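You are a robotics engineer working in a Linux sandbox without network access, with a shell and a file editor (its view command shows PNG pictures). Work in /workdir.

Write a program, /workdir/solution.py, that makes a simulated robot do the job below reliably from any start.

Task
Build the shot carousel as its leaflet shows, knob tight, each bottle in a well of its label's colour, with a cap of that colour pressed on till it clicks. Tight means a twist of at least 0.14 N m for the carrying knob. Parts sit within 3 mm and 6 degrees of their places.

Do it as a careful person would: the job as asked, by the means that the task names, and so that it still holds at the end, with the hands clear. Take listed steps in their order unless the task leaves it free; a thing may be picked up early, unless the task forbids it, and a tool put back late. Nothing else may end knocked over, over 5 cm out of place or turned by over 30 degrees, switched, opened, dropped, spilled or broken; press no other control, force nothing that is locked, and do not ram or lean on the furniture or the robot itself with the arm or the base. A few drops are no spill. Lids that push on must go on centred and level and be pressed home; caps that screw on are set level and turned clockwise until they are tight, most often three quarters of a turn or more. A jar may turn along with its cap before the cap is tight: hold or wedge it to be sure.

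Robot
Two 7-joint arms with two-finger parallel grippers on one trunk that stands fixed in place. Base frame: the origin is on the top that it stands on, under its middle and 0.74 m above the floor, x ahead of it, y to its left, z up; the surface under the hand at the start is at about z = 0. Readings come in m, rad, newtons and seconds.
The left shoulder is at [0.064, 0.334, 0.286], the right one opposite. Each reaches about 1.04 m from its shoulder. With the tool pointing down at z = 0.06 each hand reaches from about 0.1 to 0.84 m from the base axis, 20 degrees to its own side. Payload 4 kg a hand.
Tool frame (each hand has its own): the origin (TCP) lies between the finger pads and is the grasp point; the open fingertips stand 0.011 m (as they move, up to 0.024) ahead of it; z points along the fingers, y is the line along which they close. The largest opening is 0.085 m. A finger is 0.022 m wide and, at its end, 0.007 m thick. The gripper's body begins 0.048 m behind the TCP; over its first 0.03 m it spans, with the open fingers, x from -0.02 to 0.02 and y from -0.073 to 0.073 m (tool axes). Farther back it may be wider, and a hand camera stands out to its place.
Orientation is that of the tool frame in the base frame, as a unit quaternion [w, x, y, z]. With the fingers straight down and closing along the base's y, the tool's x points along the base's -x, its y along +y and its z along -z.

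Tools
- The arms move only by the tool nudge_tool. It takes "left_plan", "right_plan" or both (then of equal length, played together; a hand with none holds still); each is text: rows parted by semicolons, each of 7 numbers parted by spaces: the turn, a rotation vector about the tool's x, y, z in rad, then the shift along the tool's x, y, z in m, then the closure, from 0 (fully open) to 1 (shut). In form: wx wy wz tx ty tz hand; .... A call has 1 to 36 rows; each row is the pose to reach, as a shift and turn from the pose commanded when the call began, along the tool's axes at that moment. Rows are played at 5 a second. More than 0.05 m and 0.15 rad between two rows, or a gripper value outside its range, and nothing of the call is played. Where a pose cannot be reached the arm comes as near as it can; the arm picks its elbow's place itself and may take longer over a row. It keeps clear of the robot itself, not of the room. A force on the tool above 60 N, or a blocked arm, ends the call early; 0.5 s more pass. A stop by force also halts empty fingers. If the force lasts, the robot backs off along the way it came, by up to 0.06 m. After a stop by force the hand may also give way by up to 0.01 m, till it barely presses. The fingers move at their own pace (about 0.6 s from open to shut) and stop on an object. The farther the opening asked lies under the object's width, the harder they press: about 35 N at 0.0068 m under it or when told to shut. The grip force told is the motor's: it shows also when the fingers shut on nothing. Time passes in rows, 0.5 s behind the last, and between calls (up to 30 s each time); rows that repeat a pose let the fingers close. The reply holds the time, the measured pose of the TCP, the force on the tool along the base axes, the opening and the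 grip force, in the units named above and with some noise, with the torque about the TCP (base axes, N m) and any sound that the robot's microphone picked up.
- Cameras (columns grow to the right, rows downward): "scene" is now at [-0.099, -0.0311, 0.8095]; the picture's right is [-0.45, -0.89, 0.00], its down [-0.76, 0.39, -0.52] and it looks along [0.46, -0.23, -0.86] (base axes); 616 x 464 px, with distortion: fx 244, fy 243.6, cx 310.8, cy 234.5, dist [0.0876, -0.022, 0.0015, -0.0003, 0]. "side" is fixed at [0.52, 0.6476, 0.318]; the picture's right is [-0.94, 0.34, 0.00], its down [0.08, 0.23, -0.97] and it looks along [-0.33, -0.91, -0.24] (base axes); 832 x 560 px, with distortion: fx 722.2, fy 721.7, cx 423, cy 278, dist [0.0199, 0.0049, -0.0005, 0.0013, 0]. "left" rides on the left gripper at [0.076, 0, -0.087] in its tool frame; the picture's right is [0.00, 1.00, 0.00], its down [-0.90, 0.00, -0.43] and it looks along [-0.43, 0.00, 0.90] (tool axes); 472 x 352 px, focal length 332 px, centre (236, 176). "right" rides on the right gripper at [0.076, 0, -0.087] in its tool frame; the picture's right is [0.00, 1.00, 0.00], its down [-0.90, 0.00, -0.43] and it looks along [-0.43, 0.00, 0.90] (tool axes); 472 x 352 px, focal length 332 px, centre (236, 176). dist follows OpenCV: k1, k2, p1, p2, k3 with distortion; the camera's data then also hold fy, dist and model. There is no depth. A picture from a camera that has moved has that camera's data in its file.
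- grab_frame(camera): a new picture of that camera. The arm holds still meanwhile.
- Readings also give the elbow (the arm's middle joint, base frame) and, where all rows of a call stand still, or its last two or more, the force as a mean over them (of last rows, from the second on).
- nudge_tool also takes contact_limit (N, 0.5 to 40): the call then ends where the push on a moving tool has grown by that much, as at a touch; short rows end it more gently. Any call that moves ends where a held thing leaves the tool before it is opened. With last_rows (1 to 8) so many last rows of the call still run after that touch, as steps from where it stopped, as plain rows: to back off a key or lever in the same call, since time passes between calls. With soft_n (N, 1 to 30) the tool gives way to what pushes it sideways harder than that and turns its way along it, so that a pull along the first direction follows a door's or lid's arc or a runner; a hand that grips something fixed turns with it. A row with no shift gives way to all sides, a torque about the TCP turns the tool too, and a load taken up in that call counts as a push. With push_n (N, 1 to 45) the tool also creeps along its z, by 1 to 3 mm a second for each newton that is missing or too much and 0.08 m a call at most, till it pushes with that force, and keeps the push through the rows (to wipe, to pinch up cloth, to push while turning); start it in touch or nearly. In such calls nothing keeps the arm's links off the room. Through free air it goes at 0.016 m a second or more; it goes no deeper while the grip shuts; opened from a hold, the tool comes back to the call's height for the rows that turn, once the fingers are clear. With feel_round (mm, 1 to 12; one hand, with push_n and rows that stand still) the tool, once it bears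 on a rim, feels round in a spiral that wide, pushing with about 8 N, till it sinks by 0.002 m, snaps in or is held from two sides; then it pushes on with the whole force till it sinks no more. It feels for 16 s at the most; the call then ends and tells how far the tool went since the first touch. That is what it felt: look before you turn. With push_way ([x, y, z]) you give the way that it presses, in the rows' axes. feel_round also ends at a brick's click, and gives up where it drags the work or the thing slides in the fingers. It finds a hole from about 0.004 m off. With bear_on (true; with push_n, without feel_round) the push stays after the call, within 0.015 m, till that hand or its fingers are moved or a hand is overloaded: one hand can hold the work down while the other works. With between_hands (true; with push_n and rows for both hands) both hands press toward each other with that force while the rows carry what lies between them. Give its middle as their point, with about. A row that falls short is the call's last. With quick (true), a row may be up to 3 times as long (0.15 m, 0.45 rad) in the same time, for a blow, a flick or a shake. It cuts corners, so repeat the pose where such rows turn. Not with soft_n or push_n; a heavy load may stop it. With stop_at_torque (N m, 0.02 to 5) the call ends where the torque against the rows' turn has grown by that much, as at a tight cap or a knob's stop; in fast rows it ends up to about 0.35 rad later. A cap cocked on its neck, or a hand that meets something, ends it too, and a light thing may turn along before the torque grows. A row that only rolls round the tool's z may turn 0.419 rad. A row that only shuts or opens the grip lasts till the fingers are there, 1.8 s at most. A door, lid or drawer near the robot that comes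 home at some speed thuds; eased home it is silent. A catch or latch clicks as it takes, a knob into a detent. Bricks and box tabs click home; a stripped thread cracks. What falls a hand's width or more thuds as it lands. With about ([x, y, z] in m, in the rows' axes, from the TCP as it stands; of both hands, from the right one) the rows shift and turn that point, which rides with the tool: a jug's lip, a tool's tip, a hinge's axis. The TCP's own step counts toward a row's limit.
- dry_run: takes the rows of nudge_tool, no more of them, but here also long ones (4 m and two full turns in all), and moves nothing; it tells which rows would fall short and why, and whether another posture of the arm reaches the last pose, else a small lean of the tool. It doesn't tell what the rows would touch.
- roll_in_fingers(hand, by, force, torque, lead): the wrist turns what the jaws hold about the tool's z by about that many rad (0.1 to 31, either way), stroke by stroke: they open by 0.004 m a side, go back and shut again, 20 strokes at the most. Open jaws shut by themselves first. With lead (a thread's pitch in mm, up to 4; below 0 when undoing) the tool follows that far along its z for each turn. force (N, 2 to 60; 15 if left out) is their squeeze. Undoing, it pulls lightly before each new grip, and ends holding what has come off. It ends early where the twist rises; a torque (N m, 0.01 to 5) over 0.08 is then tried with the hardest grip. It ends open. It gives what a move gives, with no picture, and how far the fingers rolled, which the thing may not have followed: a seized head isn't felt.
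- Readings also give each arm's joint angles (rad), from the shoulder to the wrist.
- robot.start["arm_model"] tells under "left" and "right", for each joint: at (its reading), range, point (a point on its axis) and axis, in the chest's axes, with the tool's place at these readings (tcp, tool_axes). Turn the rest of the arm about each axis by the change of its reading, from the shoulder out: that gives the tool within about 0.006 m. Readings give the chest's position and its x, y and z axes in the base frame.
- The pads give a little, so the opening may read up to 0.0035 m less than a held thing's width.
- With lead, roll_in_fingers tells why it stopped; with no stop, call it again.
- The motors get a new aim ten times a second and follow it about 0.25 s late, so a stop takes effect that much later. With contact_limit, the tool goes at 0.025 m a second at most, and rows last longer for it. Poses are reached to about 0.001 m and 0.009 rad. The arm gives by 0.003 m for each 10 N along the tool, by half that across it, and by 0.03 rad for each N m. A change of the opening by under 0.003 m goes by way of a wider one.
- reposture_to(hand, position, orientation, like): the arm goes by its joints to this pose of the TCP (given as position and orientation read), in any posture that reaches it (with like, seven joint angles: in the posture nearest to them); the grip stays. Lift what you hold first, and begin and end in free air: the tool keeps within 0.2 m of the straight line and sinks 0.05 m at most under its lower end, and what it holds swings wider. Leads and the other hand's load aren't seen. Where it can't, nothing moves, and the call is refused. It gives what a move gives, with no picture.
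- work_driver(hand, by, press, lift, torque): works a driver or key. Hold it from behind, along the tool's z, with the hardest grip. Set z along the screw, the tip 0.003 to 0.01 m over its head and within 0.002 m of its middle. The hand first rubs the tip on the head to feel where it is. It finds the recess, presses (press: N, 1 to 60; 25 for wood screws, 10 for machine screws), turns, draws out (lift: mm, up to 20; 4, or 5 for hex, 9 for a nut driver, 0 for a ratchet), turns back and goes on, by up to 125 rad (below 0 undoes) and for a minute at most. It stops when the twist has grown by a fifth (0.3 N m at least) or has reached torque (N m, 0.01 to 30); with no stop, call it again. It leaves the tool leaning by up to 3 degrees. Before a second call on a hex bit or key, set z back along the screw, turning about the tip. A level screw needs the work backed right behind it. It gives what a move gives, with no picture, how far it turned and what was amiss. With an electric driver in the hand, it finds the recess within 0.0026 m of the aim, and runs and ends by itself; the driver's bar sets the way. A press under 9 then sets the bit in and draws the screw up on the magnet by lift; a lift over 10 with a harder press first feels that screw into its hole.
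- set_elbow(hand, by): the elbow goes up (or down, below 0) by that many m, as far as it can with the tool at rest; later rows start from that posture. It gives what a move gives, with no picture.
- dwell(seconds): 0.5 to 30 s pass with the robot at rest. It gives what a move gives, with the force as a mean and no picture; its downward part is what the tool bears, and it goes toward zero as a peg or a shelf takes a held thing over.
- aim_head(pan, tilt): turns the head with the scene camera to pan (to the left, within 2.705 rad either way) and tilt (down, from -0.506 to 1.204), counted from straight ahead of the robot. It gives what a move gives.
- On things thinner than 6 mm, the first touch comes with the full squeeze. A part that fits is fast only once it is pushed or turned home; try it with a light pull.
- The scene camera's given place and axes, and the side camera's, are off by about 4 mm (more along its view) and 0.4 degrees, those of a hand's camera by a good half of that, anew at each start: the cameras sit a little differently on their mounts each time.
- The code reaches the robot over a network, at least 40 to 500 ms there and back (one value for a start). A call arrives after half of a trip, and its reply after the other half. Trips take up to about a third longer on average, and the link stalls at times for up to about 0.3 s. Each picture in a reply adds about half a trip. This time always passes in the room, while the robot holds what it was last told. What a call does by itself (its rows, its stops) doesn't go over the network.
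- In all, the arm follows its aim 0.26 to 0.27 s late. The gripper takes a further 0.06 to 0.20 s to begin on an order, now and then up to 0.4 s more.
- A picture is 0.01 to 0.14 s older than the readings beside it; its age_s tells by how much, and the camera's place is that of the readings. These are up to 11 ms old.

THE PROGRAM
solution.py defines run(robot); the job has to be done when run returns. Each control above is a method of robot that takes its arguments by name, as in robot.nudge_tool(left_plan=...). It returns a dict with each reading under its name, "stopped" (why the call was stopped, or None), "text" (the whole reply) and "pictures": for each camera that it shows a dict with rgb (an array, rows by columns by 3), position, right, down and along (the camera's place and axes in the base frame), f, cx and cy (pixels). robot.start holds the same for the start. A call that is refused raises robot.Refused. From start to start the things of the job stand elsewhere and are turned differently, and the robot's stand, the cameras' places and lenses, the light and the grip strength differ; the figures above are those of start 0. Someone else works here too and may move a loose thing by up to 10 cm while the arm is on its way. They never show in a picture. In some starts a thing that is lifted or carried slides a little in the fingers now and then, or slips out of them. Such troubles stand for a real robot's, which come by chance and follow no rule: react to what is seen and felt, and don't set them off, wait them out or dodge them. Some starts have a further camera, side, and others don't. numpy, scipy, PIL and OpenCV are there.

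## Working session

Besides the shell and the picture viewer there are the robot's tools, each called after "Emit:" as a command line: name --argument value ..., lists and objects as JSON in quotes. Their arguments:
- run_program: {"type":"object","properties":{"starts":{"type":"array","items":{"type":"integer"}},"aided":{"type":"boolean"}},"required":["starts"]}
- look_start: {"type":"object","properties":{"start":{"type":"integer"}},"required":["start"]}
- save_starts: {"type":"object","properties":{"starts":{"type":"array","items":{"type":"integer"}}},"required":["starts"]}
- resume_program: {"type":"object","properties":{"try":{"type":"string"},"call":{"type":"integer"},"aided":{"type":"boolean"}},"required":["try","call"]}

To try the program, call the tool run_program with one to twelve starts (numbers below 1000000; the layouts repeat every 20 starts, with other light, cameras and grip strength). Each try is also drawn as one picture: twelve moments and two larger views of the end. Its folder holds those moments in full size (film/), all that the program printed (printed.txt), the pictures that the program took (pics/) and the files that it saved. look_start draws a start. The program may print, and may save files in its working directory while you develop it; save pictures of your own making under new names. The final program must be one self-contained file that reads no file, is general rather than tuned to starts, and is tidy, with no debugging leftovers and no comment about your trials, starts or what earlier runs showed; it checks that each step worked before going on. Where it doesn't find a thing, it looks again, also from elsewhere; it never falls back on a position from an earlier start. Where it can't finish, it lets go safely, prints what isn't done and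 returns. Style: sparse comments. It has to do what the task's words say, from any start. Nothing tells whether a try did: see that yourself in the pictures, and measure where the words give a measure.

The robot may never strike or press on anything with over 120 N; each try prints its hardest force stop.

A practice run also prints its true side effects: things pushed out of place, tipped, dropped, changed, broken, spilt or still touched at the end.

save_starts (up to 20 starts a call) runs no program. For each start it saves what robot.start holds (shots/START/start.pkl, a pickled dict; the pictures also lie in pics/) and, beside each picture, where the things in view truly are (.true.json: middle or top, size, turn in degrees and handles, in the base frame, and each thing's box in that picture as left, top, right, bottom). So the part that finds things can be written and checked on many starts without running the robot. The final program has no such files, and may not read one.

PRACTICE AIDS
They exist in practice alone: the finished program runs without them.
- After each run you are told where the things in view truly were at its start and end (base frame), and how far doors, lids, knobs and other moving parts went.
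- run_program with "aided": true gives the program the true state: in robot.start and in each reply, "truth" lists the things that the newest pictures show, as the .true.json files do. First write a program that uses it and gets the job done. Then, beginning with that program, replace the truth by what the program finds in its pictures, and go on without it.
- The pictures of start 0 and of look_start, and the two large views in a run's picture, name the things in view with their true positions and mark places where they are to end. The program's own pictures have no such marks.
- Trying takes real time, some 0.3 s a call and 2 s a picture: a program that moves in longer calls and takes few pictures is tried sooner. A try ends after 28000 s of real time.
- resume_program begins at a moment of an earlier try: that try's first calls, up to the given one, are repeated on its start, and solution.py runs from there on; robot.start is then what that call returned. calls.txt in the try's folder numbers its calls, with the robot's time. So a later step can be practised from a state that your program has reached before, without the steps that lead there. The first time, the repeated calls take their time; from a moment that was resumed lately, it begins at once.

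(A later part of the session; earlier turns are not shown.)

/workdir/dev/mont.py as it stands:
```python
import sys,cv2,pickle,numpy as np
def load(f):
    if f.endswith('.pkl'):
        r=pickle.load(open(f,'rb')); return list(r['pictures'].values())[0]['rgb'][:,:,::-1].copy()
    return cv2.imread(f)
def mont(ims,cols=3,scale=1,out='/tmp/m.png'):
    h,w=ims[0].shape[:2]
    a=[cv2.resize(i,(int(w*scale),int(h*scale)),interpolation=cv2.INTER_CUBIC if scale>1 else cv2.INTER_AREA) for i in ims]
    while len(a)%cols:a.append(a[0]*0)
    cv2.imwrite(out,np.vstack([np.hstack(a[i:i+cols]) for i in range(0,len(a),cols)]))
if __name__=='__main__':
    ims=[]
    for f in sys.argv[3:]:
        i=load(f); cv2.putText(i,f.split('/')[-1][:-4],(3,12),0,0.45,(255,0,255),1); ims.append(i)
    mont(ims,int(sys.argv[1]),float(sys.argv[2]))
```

View /tmp/m.png

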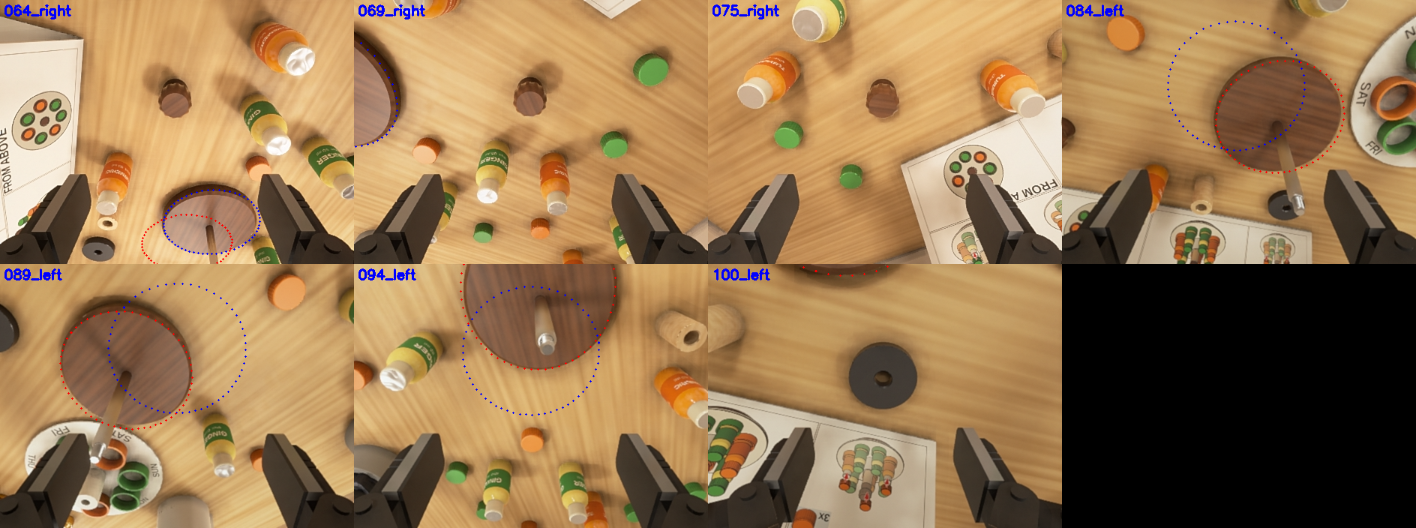

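View /tmp/ends.png

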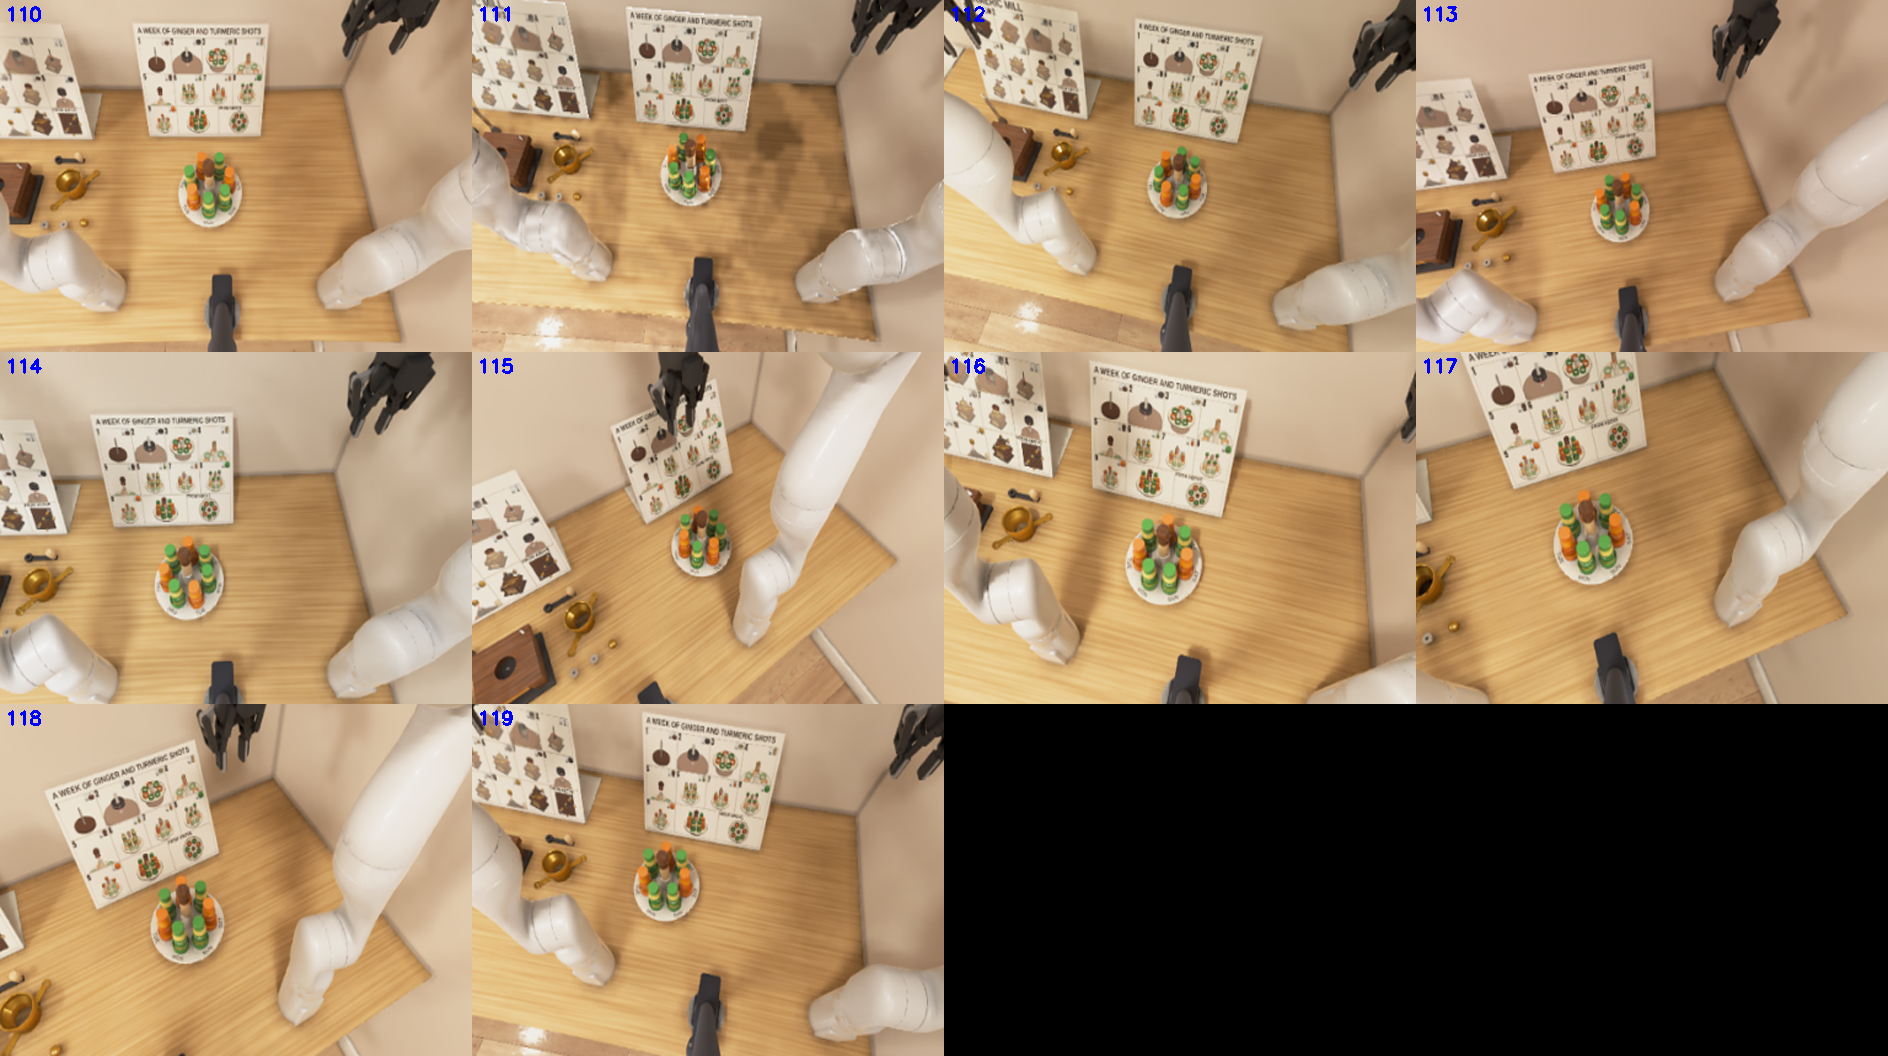

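```bash
cd /workdir; md5sum solution.py
```

```text
28fb0215dca883720ad2ff3f06a38a72  solution.py
```

Emit:
run_program --starts '[48200,7321,260442,91583,530664,12745,804826,33907,671088,155169]'

```text
start 48200: the program ran to its end; ended at 1144 s after 602 calls; force stops 0; side effects: none; picture: runs/032_start48200/film.png
truly, at the start (base frame, m): carousel foot middle [0.183, -0.168, 0.075], turned -153.0 degrees; bearing ring middle [0.48, -0.055, 0.006], turned -89.0 degrees; day turntable middle [0.229, 0.09, 0.027], turned -10.0 degrees; ginger shot bottle middle [0.398, -0.432, 0.042], turned -9.0 degrees; turmeric shot bottle middle [0.337, -0.184, 0.042], turned 149.0 degrees; ginger shot bottle middle [0.25, -0.455, 0.042], turned -113.0 degrees; turmeric shot bottle middle [0.087, -0.451, 0.042], turned -149.0 degrees; ginger shot bottle middle [0.429, -0.18, 0.042], turned 27.0 degrees; turmeric shot bottle middle [0.491, -0.319, 0.042], turned -154.0 degrees; ginger shot bottle middle [0.151, -0.308, 0.042], turned -160.0 degrees; column sleeve middle [0.348, -0.117, 0.025], turned -57.0 degrees; green shot cap middle [0.451, -0.12, 0.009], turned -96.0 degrees; orange shot cap middle [0.46, -0.26, 0.009], turned -10.0 degrees; green shot cap middle [0.237, -0.315, 0.009], turned -148.0 degrees; orange shot cap middle [0.325, -0.466, 0.009], turned -107.0 degrees; green shot cap middle [0.187, -0.381, 0.009], turned -34.0 degrees
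truly, at the end (base frame, m): carousel foot middle [0.183, -0.168, 0.075], turned -153.0 degrees; bearing ring middle [0.183, -0.169, 0.026], turned -137.0 degrees; day turntable middle [0.183, -0.168, 0.059], turned -41.0 degrees; ginger shot bottle middle [0.241, -0.144, 0.08], turned 52.0 degrees; turmeric shot bottle middle [0.239, -0.198, 0.08], turned 134.0 degrees; ginger shot bottle middle [0.195, -0.231, 0.08], turned -22.0 degrees; turmeric shot bottle middle [0.121, -0.166, 0.08], turned 121.0 degrees; ginger shot bottle middle [0.147, -0.117, 0.08], turned 119.0 degrees; turmeric shot bottle middle [0.2, -0.107, 0.08], turned -107.0 degrees; ginger shot bottle middle [0.141, -0.217, 0.08], turned -100.0 degrees; column sleeve middle [0.183, -0.168, 0.111], turned -73.0 degrees; green shot cap middle [0.241, -0.144, 0.116], turned -79.0 degrees; orange shot cap middle [0.2, -0.107, 0.116], turned 50.0 degrees; green shot cap middle [0.195, -0.231, 0.116], turned -147.0 degrees; orange shot cap middle [0.121, -0.166, 0.116], turned 43.0 degrees; green shot cap middle [0.141, -0.217, 0.116], turned 28.0 degrees
The carousel is built.

start 7321: the program ran to its end; ended at 999 s after 546 calls; force stops 0; side effects: none; picture: runs/032_start7321/film.png
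truly, at the start (base frame, m): carousel foot middle [0.298, 0.115, 0.075], turned -86.0 degrees; bearing ring middle [0.436, 0.169, 0.006], turned -80.0 degrees; day turntable middle [0.244, 0.337, 0.027], turned -80.0 degrees; ginger shot bottle middle [0.126, 0.097, 0.042], turned 143.0 degrees; turmeric shot bottle middle [0.115, -0.07, 0.042], turned 89.0 degrees; ginger shot bottle middle [0.28, -0.139, 0.042], turned -79.0 degrees; turmeric shot bottle middle [0.326, -0.013, 0.042], turned 80.0 degrees; ginger shot bottle middle [0.443, -0.27, 0.042], turned 31.0 degrees; turmeric shot bottle middle [0.521, -0.19, 0.042], turned 45.0 degrees; ginger shot bottle middle [0.321, -0.323, 0.042], turned -90.0 degrees; column sleeve middle [0.447, -0.182, 0.025], turned 141.0 degrees; green shot cap middle [0.131, -0.169, 0.009], turned 114.0 degrees; orange shot cap middle [0.361, -0.1, 0.009], turned -173.0 degrees; green shot cap middle [0.211, -0.142, 0.009], turned 35.0 degrees; orange shot cap middle [0.17, 0.014, 0.009], turned 57.0 degrees; green shot cap middle [0.236, -0.057, 0.009], turned 30.0 degrees
truly, at the end (base frame, m): carousel foot middle [0.299, 0.115, 0.075], turned -86.0 degrees; bearing ring middle [0.299, 0.116, 0.026], turned -114.0 degrees; day turntable middle [0.299, 0.115, 0.059], turned -95.0 degrees; ginger shot bottle middle [0.255, 0.109, 0.073], turned 75.0 degrees; turmeric shot bottle middle [0.115, -0.07, 0.042], turned 89.0 degrees; ginger shot bottle middle [0.256, 0.069, 0.08], turned -63.0 degrees; turmeric shot bottle middle [0.2, -0.281, 0.042], turned 170.0 degrees; ginger shot bottle middle [0.352, 0.084, 0.08], turned 31.0 degrees; turmeric shot bottle middle [0.521, -0.19, 0.042], turned 45.0 degrees; ginger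 shot bottle middle [0.317, 0.174, 0.08], turned -25.0 degrees; column sleeve middle [0.299, 0.115, 0.111], turned -177.0 degrees; green shot cap middle [0.131, -0.169, 0.009], turned 114.0 degrees; orange shot cap middle [0.361, -0.1, 0.009], turned -173.0 degrees; green shot cap middle [0.211, -0.142, 0.009], turned 35.0 degrees; orange shot cap middle [0.361, 0.318, 0.009], turned -108.0 degrees; green shot cap middle [0.236, -0.057, 0.009], turned 30.0 degrees
Trying again: the ginger bottle has slipped out of the fingers.
Trying again: no hand can get at the ginger bottle.
Trying again: no hand can get at the ginger bottle.
Trying again: no hand can get at the ginger bottle.
Trying again: no hand can get at the ginger bottle.
Trying again: no hand can get at the ginger bottle.
Trying again: no hand can get at the ginger bottle.
Trying again: no hand can get at the ginger bottle.
Trying again: no hand can get at the ginger bottle.
Trying again: no hand can get at the ginger bottle.
Trying again: no hand can get at the ginger bottle.
Trying again: no hand can get at the ginger bottle.
Trying again: no hand can get at the ginger bottle.
Trying again: no hand can get at the ginger bottle.
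Trying again: no hand can get at the ginger bottle.
Trying again: no hand can get at the ginger bottle.
Trying again: no hand can get at the ginger bottle.
Trying again: no hand can get at the ginger bottle.
Trying again: no hand can get at the ginger bottle.
Trying again: no hand can get at the ginger bottle.
Trying again: no hand can get at the ginger bottle.
Trying again: no hand can get at the ginger bottle.
Trying again: no hand can get at the ginger bottle.
Trying again: no hand can get at the ginger bottle.
Trying again: no hand can get at the ginger bottle.
Trying again: no hand can get at the ginger bottle.
Trying again: no hand can get at the ginger bottle.
Trying again: no hand can get at the ginger bottle.
Trying again: no hand can get at the ginger bottle.
Stopping: the same step keeps failing.
Not done: 1 x ginger bottle not in place; 3 x turmeric bottle not in place; 4 x green cap not in place; 3 x orange cap not in place.

start 260442: the program ran to its end; ended at 1053 s after 580 calls; force stops 0; side effects: none; picture: runs/032_start260442/film.png
truly, at the start (base frame, m): carousel foot middle [0.328, 0.07, 0.075], turned -87.0 degrees; bearing ring middle [0.466, 0.292, 0.006], turned -99.0 degrees; day turntable middle [0.309, 0.273, 0.027], turned -90.0 degrees; ginger shot bottle middle [0.382, -0.277, 0.042], turned 89.0 degrees; turmeric shot bottle middle [0.079, -0.208, 0.042], turned 108.0 degrees; ginger shot bottle middle [0.297, -0.21, 0.042], turned 82.0 degrees; turmeric shot bottle middle [0.369, -0.136, 0.042], turned -170.0 degrees; ginger shot bottle middle [0.331, -0.067, 0.042], turned 159.0 degrees; turmeric shot bottle middle [0.572, -0.313, 0.042], turned -157.0 degrees; ginger shot bottle middle [0.446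, -0.208, 0.042], turned -161.0 degrees; column sleeve middle [0.453, 0.153, 0.025], turned 80.0 degrees; green shot cap middle [0.602, -0.227, 0.009], turned 105.0 degrees; orange shot cap middle [0.23, -0.069, 0.009], turned -58.0 degrees; green shot cap middle [0.393, -0.377, 0.009], turned 68.0 degrees; orange shot cap middle [0.192, -0.015, 0.009], turned -92.0 degrees; green shot cap middle [0.214, -0.197, 0.009], turned -179.0 degrees
truly, at the end (base frame, m): carousel foot middle [0.328, 0.07, 0.075], turned -87.0 degrees; bearing ring middle [0.327, 0.07, 0.026], turned -131.0 degrees; day turntable middle [0.327, 0.07, 0.059], turned -135.0 degrees; ginger shot bottle middle [0.381, 0.102, 0.08], turned 132.0 degrees; turmeric shot bottle middle [0.388, 0.049, 0.08], turned -13.0 degrees; ginger shot bottle middle [0.265, 0.062, 0.08], turned 77.0 degrees; turmeric shot bottle middle [0.293, 0.017, 0.08], turned -156.0 degrees; ginger shot bottle middle [0.348, 0.01, 0.08], turned 128.0 degrees; turmeric shot bottle middle [0.336, 0.133, 0.08], turned -112.0 degrees; ginger shot bottle middle [0.283, 0.115, 0.08], turned -36.0 degrees; column sleeve middle [0.327, 0.07, 0.111], turned 40.0 degrees; green shot cap middle [0.283, 0.115, 0.116], turned 88.0 degrees; orange shot cap middle [0.293, 0.017, 0.116], turned -60.0 degrees; green shot cap middle [0.381, 0.102, 0.116], turned 125.0 degrees; orange shot cap middle [0.336, 0.133, 0.116], turned -108.0 degrees; green shot cap middle [0.265, 0.062, 0.116], turned -137.0 degrees
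Trying again: the turmeric bottle has slipped out of the fingers.
The carousel is built.

start 91583: the program ran to its end; ended at 1421 s after 769 calls; force stops 0; side effects: none; picture: runs/032_start91583/film.png
truly, at the start (base frame, m): carousel foot middle [0.35, 0.069, 0.075], turned -95.0 degrees; bearing ring middle [0.475, 0.185, 0.006], turned -90.0 degrees; day turntable middle [0.321, 0.298, 0.027], turned -89.0 degrees; ginger shot bottle middle [0.175, 0.02, 0.042], turned -171.0 degrees; turmeric shot bottle middle [0.307, -0.331, 0.042], turned 72.0 degrees; ginger shot bottle middle [0.25, -0.202, 0.042], turned 79.0 degrees; turmeric shot bottle middle [0.421, -0.235, 0.042], turned 171.0 degrees; ginger shot bottle middle [0.153, -0.118, 0.042], turned 95.0 degrees; turmeric shot bottle middle [0.417, -0.086, 0.042], turned -24.0 degrees; ginger shot bottle middle [0.428, -0.371, 0.042], turned -110.0 degrees; column sleeve middle [0.36, -0.056, 0.025], turned 0.0 degrees; green shot cap middle [0.249, -0.129, 0.009], turned -72.0 degrees; orange shot cap middle [0.416, -0.164, 0.009], turned 122.0 degrees; green shot cap middle [0.357, -0.151, 0.009], turned 87.0 degrees; orange shot cap middle [0.086, -0.208, 0.009], turned 30.0 degrees; green shot cap middle [0.153, -0.203, 0.009], turned -99.0 degrees
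truly, at the end (base frame, m): carousel foot middle [0.35, 0.069, 0.075], turned -95.0 degrees; bearing ring middle [0.35, 0.069, 0.026], turned -118.0 degrees; day turntable middle [0.35, 0.069, 0.059], turned -138.0 degrees; ginger shot bottle middle [0.286, 0.067, 0.08], turned -154.0 degrees; turmeric shot bottle middle [0.361, 0.131, 0.08], turned 112.0 degrees; ginger shot bottle middle [0.308, 0.115, 0.08], turned 65.0 degrees; turmeric shot bottle middle [0.407, 0.045, 0.08], turned 171.0 degrees; ginger shot bottle middle [0.368, 0.009, 0.08], turned 96.0 degrees; turmeric shot bottle middle [0.313, 0.017, 0.08], turned -69.0 degrees; ginger shot bottle middle [0.403, 0.1, 0.08], turned -46.0 degrees; column sleeve middle [0.35, 0.069, 0.111], turned 22.0 degrees; green shot cap middle [0.286, 0.067, 0.116], turned -41.0 degrees; orange shot cap middle [0.407, 0.045, 0.116], turned 77.0 degrees; green shot cap middle [0.368, 0.009, 0.116], turned 103.0 degrees; orange shot cap middle [0.361, 0.131, 0.116], turned -165.0 degrees; green shot cap middle [0.403, 0.1, 0.116], turned -56.0 degrees
Trying again: something stands too near the ginger bottle.
Trying again: the right hand was stopped on its way.
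Trying again: the turmeric bottle has slipped out of the fingers.
Trying again: the turmeric bottle has slipped out of the fingers.
Trying again: the right hand was stopped on its way.
Trying again: the turmeric bottle has slipped out of the fingers.
Trying again: the left hand was stopped on its way.
Trying again: the orange cap has slipped out of the fingers.
The carousel is built.

start 530664: the program ran to its end; ended at 861 s after 503 calls; force stops 0; side effects: none; picture: runs/032_start530664/film.png
truly, at the start (base frame, m): carousel foot middle [0.322, 0.088, 0.075], turned -93.0 degrees; bearing ring middle [0.496, 0.266, 0.006], turned -93.0 degrees; day turntable middle [0.328, 0.337, 0.027], turned -84.0 degrees; ginger shot bottle middle [0.418, -0.16, 0.042], turned 110.0 degrees; turmeric shot bottle middle [0.219, -0.05, 0.042], turned -90.0 degrees; ginger shot bottle middle [0.154, -0.08, 0.042], turned 57.0 degrees; turmeric shot bottle middle [0.575, -0.232, 0.042], turned -139.0 degrees; ginger shot bottle middle [0.325, -0.102, 0.042], turned -95.0 degrees; turmeric shot bottle middle [0.24, -0.211, 0.042], turned -71.0 degrees; ginger shot bottle middle [0.32, -0.173, 0.042], turned 32.0 degrees; column sleeve middle [0.452, 0.149, 0.025], turned 42.0 degrees; green shot cap middle [0.433, -0.245, 0.009], turned 63.0 degrees; orange shot cap middle [0.153, 0.143, 0.009], turned -33.0 degrees; green shot cap middle [0.084, -0.167, 0.009], turned 27.0 degrees; orange shot cap middle [0.482, -0.116, 0.009], turned -84.0 degrees; green shot cap middle [0.554, -0.16, 0.009], turned -34.0 degrees
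truly, at the end (base frame, m): carousel foot middle [0.322, 0.088, 0.075], turned -93.0 degrees; bearing ring middle [0.322, 0.088, 0.026], turned -131.0 degrees; day turntable middle [0.322, 0.087, 0.059], turned -129.0 degrees; ginger shot bottle middle [0.261, 0.075, 0.08], turned 125.0 degrees; turmeric shot bottle middle [0.293, 0.03, 0.08], turned -104.0 degrees; ginger shot bottle middle [0.273, 0.129, 0.08], turned 89.0 degrees; turmeric shot bottle middle [0.383, 0.072, 0.08], turned -108.0 degrees; ginger shot bottle middle [0.348, 0.031, 0.08], turned -124.0 degrees; turmeric shot bottle middle [0.323, 0.149, 0.08], turned -25.0 degrees; ginger shot bottle middle [0.371, 0.126, 0.08], turned 62.0 degrees; column sleeve middle [0.322, 0.087, 0.111], turned 20.0 degrees; green shot cap middle [0.348, 0.031, 0.116], turned 124.0 degrees; orange shot cap middle [0.293, 0.03, 0.116], turned -47.0 degrees; green shot cap middle [0.261, 0.075, 0.116], turned 43.0 degrees; orange shot cap middle [0.383, 0.072, 0.116], turned -83.0 degrees; green shot cap middle [0.371, 0.126, 0.116], turned -31.0 degrees
The carousel is built.

start 12745: the program ran to its end; ended at 1061 s after 519 calls; force stops 0; side effects: none; picture: runs/032_start12745/film.png
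truly, at the start (base frame, m): carousel foot middle [0.341, 0.072, 0.075], turned 87.0 degrees; bearing ring middle [0.468, 0.113, 0.006], turned 83.0 degrees; day turntable middle [0.301, 0.292, 0.027], turned -6.0 degrees; ginger shot bottle middle [0.297, -0.059, 0.042], turned 15.0 degrees; turmeric shot bottle middle [0.185, 0.045, 0.042], turned 21.0 degrees; ginger shot bottle middle [0.069, -0.067, 0.042], turned 147.0 degrees; turmeric shot bottle middle [0.412, -0.271, 0.042], turned 1.0 degrees; ginger shot bottle middle [0.654, -0.159, 0.042], turned -29.0 degrees; turmeric shot bottle middle [0.475, -0.012, 0.042], turned 19.0 degrees; ginger shot bottle middle [0.489, -0.077, 0.042], turned 57.0 degrees; column sleeve middle [0.366, -0.108, 0.025], turned 66.0 degrees; green shot cap middle [0.341, -0.165, 0.009], turned 147.0 degrees; orange shot cap middle [0.426, -0.168, 0.009], turned -40.0 degrees; green shot cap middle [0.224, -0.02, 0.009], turned 126.0 degrees; orange shot cap middle [0.193, -0.111, 0.009], turned 118.0 degrees; green shot cap middle [0.337, -0.23, 0.009], turned -57.0 degrees
truly, at the end (base frame, m): carousel foot middle [0.341, 0.072, 0.075], turned 87.0 degrees; bearing ring middle [0.341, 0.072, 0.026], turned 71.0 degrees; day turntable middle [0.341, 0.072, 0.059], turned -98.0 degrees; ginger shot bottle middle [0.295, 0.029, 0.08], turned -1.0 degrees; turmeric shot bottle middle [0.345, 0.01, 0.08], turned -29.0 degrees; ginger shot bottle middle [0.393, 0.038, 0.08], turned 41.0 degrees; turmeric shot bottle middle [0.31, 0.126, 0.08], turned -31.0 degrees; ginger shot bottle middle [0.278, 0.08, 0.08], turned -152.0 degrees; turmeric shot bottle middle [0.402, 0.09, 0.08], turned 3.0 degrees; ginger shot bottle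 middle [0.363, 0.132, 0.08], turned 87.0 degrees; column sleeve middle [0.341, 0.072, 0.111], turned 61.0 degrees; green shot cap middle [0.295, 0.029, 0.116], turned -170.0 degrees; orange shot cap middle [0.345, 0.01, 0.116], turned -16.0 degrees; green shot cap middle [0.363, 0.132, 0.116], turned 113.0 degrees; orange shot cap middle [0.31, 0.126, 0.116], turned 149.0 degrees; green shot cap middle [0.393, 0.038, 0.116], turned -60.0 degrees
Trying again: the fingers did not close on the orange cap.
The carousel is built.

start 804826: the program ran to its end; ended at 1530 s after 714 calls; force stops 0; side effects: none; picture: runs/032_start804826/film.png
truly, at the start (base frame, m): carousel foot middle [0.299, 0.051, 0.075], turned -95.0 degrees; bearing ring middle [0.477, 0.193, 0.006], turned -103.0 degrees; day turntable middle [0.297, 0.284, 0.027], turned -104.0 degrees; ginger shot bottle middle [0.146, 0.081, 0.042], turned 66.0 degrees; turmeric shot bottle middle [0.365, -0.188, 0.042], turned 34.0 degrees; ginger shot bottle middle [0.233, -0.32, 0.042], turned -115.0 degrees; turmeric shot bottle middle [0.412, -0.122, 0.042], turned -15.0 degrees; ginger shot bottle middle [0.491, -0.051, 0.042], turned 155.0 degrees; turmeric shot bottle middle [0.596, -0.258, 0.042], turned -113.0 degrees; ginger shot bottle middle [0.251, -0.191, 0.042], turned 54.0 degrees; column sleeve middle [0.444, 0.02, 0.025], turned 173.0 degrees; green shot cap middle [0.28, -0.069, 0.009], turned 80.0 degrees; orange shot cap middle [0.17, -0.33, 0.009], turned -113.0 degrees; green shot cap middle [0.392, -0.342, 0.009], turned -41.0 degrees; orange shot cap middle [0.216, -0.094, 0.009], turned -77.0 degrees; green shot cap middle [0.114, -0.025, 0.009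], turned -159.0 degrees
truly, at the end (base frame, m): carousel foot middle [0.299, 0.051, 0.075], turned -96.0 degrees; bearing ring middle [0.299, 0.051, 0.026], turned -154.0 degrees; day turntable middle [0.298, 0.051, 0.059], turned -120.0 degrees; ginger shot bottle middle [0.245, 0.083, 0.08], turned 65.0 degrees; turmeric shot bottle middle [0.289, 0.112, 0.08], turned 78.0 degrees; ginger shot bottle middle [0.24, 0.028, 0.08], turned -86.0 degrees; turmeric shot bottle middle [0.361, 0.047, 0.08], turned -31.0 degrees; ginger shot bottle middle [0.332, -0.002, 0.08], turned -176.0 degrees; turmeric shot bottle middle [0.279, -0.009, 0.08], turned -39.0 degrees; ginger shot bottle middle [0.342, 0.096, 0.08], turned 69.0 degrees; column sleeve middle [0.298, 0.051, 0.111], turned -174.0 degrees; green shot cap middle [0.245, 0.083, 0.116], turned -31.0 degrees; orange shot cap middle [0.289, 0.112, 0.116], turned 172.0 degrees; green shot cap middle [0.332, -0.002, 0.116], turned 16.0 degrees; orange shot cap middle [0.361, 0.047, 0.116], turned -47.0 degrees; green shot cap middle [0.342, 0.096, 0.116], turned -86.0 degrees
Trying again: the green cap has slipped out of the fingers.
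Trying again: the right hand was stopped on its way.
Trying again: the green cap has slipped out of the fingers.
Trying again: the green cap has slid too far in the fingers.
Trying again: the green cap has slid too far in the fingers.
Trying again: the green cap has slid too far in the fingers.
The carousel is built.

start 33907: the program ran to its end; ended at 1061 s after 553 calls; force stops 0; side effects: none; picture: runs/032_start33907/film.png
truly, at the start (base frame, m): carousel foot middle [0.281, -0.048, 0.075], turned 6.0 degrees; bearing ring middle [0.391, 0.169, 0.006], turned 99.0 degrees; day turntable middle [0.219, 0.174, 0.027], turned -92.0 degrees; ginger shot bottle middle [0.277, -0.344, 0.042], turned 1.0 degrees; turmeric shot bottle middle [0.445, -0.453, 0.042], turned -34.0 degrees; ginger shot bottle middle [0.405, -0.234, 0.042], turned -40.0 degrees; turmeric shot bottle middle [0.39, -0.379, 0.042], turned -67.0 degrees; ginger shot bottle middle [0.409, -0.094, 0.042], turned -39.0 degrees; turmeric shot bottle middle [0.497, -0.114, 0.042], turned -68.0 degrees; ginger shot bottle middle [0.185, -0.378, 0.042], turned 26.0 degrees; column sleeve middle [0.41, -0.17, 0.025], turned 20.0 degrees; green shot cap middle [0.227, -0.182, 0.009], turned -109.0 degrees; orange shot cap middle [0.184, -0.301, 0.009], turned 176.0 degrees; green shot cap middle [0.259, -0.267, 0.009], turned 116.0 degrees; orange shot cap middle [0.127, -0.127, 0.009], turned -20.0 degrees; green shot cap middle [0.292, -0.437, 0.009], turned 137.0 degrees
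truly, at the end (base frame, m): carousel foot middle [0.336, 0.001, 0.075], turned 6.0 degrees; bearing ring middle [0.336, 0.001, 0.026], turned 51.0 degrees; day turntable middle [0.336, 0.001, 0.059], turned -122.0 degrees; ginger shot bottle middle [0.277, -0.021, 0.08], turned -44.0 degrees; turmeric shot bottle middle [0.398, -0.006, 0.08], turned -34.0 degrees; ginger shot bottle middle [0.37, -0.053, 0.08], turned -10.0 degrees; turmeric shot bottle middle [0.315, -0.06, 0.08], turned 7.0 degrees; ginger shot bottle middle [0.381, 0.046, 0.08], turned -8.0 degrees; turmeric shot bottle middle [0.329, 0.064, 0.08], turned -38.0 degrees; ginger shot bottle middle [0.282, 0.033, 0.08], turned 115.0 degrees; column sleeve middle [0.336, 0.001, 0.111], turned 37.0 degrees; green shot cap middle [0.37, -0.053, 0.116], turned -95.0 degrees; orange shot cap middle [0.398, -0.006, 0.116], turned 161.0 degrees; green shot cap middle [0.282, 0.033, 0.116], turned 87.0 degrees; orange shot cap middle [0.315, -0.06, 0.116], turned -51.0 degrees; green shot cap middle [0.381, 0.046, 0.116], turned -90.0 degrees
The carousel is built.

start 671088: the program ran to its end; ended at 1186 s after 590 calls; force stops 0; side effects: none; picture: runs/032_start671088/film.png
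truly, at the start (base frame, m): carousel foot middle [0.339, 0.049, 0.075], turned -87.0 degrees; bearing ring middle [0.484, 0.301, 0.006], turned -161.0 degrees; day turntable middle [0.279, 0.285, 0.027], turned 83.0 degrees; ginger shot bottle middle [0.487, 0.139, 0.042], turned 138.0 degrees; turmeric shot bottle middle [0.407, -0.21, 0.042], turned -14.0 degrees; ginger shot bottle middle [0.141, 0.042, 0.042], turned -13.0 degrees; turmeric shot bottle middle [0.277, -0.232, 0.042], turned 121.0 degrees; ginger shot bottle middle [0.5, -0.073, 0.042], turned -177.0 degrees; turmeric shot bottle middle [0.418, -0.306, 0.042], turned 153.0 degrees; ginger shot bottle middle [0.277, -0.37, 0.042], turned -179.0 degrees; column sleeve middle [0.49, -0.169, 0.025], turned -65.0 degrees; green shot cap middle [0.292, -0.141, 0.009], turned -26.0 degrees; orange shot cap middle [0.485, 0.06, 0.009], turned -167.0 degrees; green shot cap middle [0.159, -0.212, 0.009], turned 45.0 degrees; orange shot cap middle [0.388, -0.09, 0.009], turned -73.0 degrees; green shot cap middle [0.213, -0.048, 0.009], turned -132.0 degrees
truly, at the end (base frame, m): carousel foot middle [0.339, 0.049, 0.075], turned -87.0 degrees; bearing ring middle [0.339, 0.049, 0.026], turned 156.0 degrees; day turntable middle [0.339, 0.05, 0.059], turned 66.0 degrees; ginger shot bottle middle [0.396, 0.078, 0.08], turned 93.0 degrees; turmeric shot bottle middle [0.354, -0.012, 0.08], turned 89.0 degrees; ginger shot bottle middle [0.298, 0.097, 0.08], turned 17.0 degrees; turmeric shot bottle middle [0.276, 0.046, 0.08], turned 45.0 degrees; ginger shot bottle middle [0.301, -0.002, 0.08], turned -148.0 degrees; turmeric shot bottle middle [0.352, 0.111, 0.08], turned -176.0 degrees;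 ginger shot bottle middle [0.397, 0.023, 0.08], turned 62.0 degrees; column sleeve middle [0.338, 0.05, 0.111], turned -47.0 degrees; green shot cap middle [0.397, 0.023, 0.116], turned -11.0 degrees; orange shot cap middle [0.352, 0.111, 0.116], turned -120.0 degrees; green shot cap middle [0.298, 0.097, 0.116], turned 30.0 degrees; orange shot cap middle [0.354, -0.012, 0.116], turned -43.0 degrees; green shot cap middle [0.301, -0.002, 0.116], turned -149.0 degrees
Trying again: the knob has slid too far in the fingers.
The carousel is built.

start 155169: the program ran to its end; ended at 1014 s after 580 calls; force stops 0; side effects: none; picture: runs/032_start155169/film.png
truly, at the start (base frame, m): carousel foot middle [0.32, 0.107, 0.075], turned -92.0 degrees; bearing ring middle [0.49, 0.279, 0.006], turned -92.0 degrees; day turntable middle [0.326, 0.351, 0.027], turned -89.0 degrees; ginger shot bottle middle [0.244, -0.031, 0.042], turned 156.0 degrees; turmeric shot bottle middle [0.382, -0.109, 0.042], turned -172.0 degrees; ginger shot bottle middle [0.298, -0.28, 0.042], turned -87.0 degrees; turmeric shot bottle middle [0.445, -0.196, 0.042], turned 68.0 degrees; ginger shot bottle middle [0.47, -0.094, 0.042], turned 146.0 degrees; turmeric shot bottle middle [0.23, -0.183, 0.042], turned 19.0 degrees; ginger shot bottle middle [0.559, -0.199, 0.042], turned 91.0 degrees; column sleeve middle [0.498, 0.095, 0.025], turned 40.0 degrees; green shot cap middle [0.275, -0.114, 0.009], turned 115.0 degrees; orange shot cap middle [0.309, -0.013, 0.009], turned 109.0 degrees; green shot cap middle [0.062, -0.207, 0.009], turned -48.0 degrees; orange shot cap middle [0.12, -0.12, 0.009], turned -94.0 degrees; green shot cap middle [0.23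, -0.264, 0.009], turned 5.0 degrees
truly, at the end (base frame, m): carousel foot middle [0.32, 0.107, 0.075], turned -92.0 degrees; bearing ring middle [0.321, 0.107, 0.026], turned -141.0 degrees; day turntable middle [0.32, 0.107, 0.059], turned -134.0 degrees; ginger shot bottle middle [0.258, 0.099, 0.08], turned 156.0 degrees; turmeric shot bottle middle [0.287, 0.053, 0.08], turned -157.0 degrees; ginger shot bottle middle [0.373, 0.142, 0.08], turned -45.0 degrees; turmeric shot bottle middle [0.325, 0.17, 0.08], turned 83.0 degrees; ginger shot bottle middle [0.342, 0.048, 0.08], turned 116.0 degrees; turmeric shot bottle middle [0.381, 0.087, 0.08], turned 25.0 degrees; ginger shot bottle middle [0.275, 0.149, 0.08], turned -180.0 degrees; column sleeve middle [0.32, 0.107, 0.111], turned 38.0 degrees; green shot cap middle [0.342, 0.048, 0.116], turned 101.0 degrees; orange shot cap middle [0.287, 0.053, 0.116], turned 109.0 degrees; green shot cap middle [0.275, 0.149, 0.116], turned -168.0 degrees; orange shot cap middle [0.381, 0.087, 0.116], turned -3.0 degrees; green shot cap middle [0.373, 0.142, 0.116], turned 13.0 degrees
Trying again: the turmeric bottle has slipped out of the fingers.
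Trying again: the left hand was stopped on its way.
Trying again: the green cap has slipped out of the fingers.
The carousel is built.
```

```bash
cd /workdir; ls runs/032_start7321/pics | grep png | tr '\n' ' ' | cut -c380-1300; grep -n "" runs/032_start7321/calls.txt | tail -2
```

```text
56_right.png 165_right.png 170_right.png 178_right.png 187_right.png 193_left.png 202_left.png 212_left.png 216_left.png 289_left.png 295_left.png 302_left.png 308_left.png 313_left.png 317_left.png 324_left.png 335_left.png 342_right.png 352_right.png 359_right.png 364_right.png 373_right.png 384_right.png 392_left.png 396_left.png 400_left.png 405_left.png 409_left.png 413_left.png 421_right.png 426_right.png 430_right.png 434_right.png 439_right.png 443_right.png 448_right.png 454_left.png 458_left.png 462_left.png 466_left.png 470_left.png 480_left.png 485_left.png 490_left.png 495_left.png 499_left.png 503_left.png 507_left.png 511_left.png 515_left.png 519_left.png 524_left.png 528_left.png 532_left.png 536_left.png 540_left.png 544_left.png 548_left.png 553_left.png 557_left.png 561_left.png 565_left.png 569_left.png 573_left.png 577_left.png 581_left.png 586_left.png 590_left.png 594_left.png 598_lef
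545:545 995.8 s nudge_tool
546:546 999.3 s reposture_to
```

```bash
cd /workdir && P=runs/032_start7321/pics; python3 dev/mont.py 3 1 $P/295_left.png $P/302_left.png $P/308_left.png $P/313_left.png $P/392_left.png $P/594_left.png
```

```text
(no output)
```

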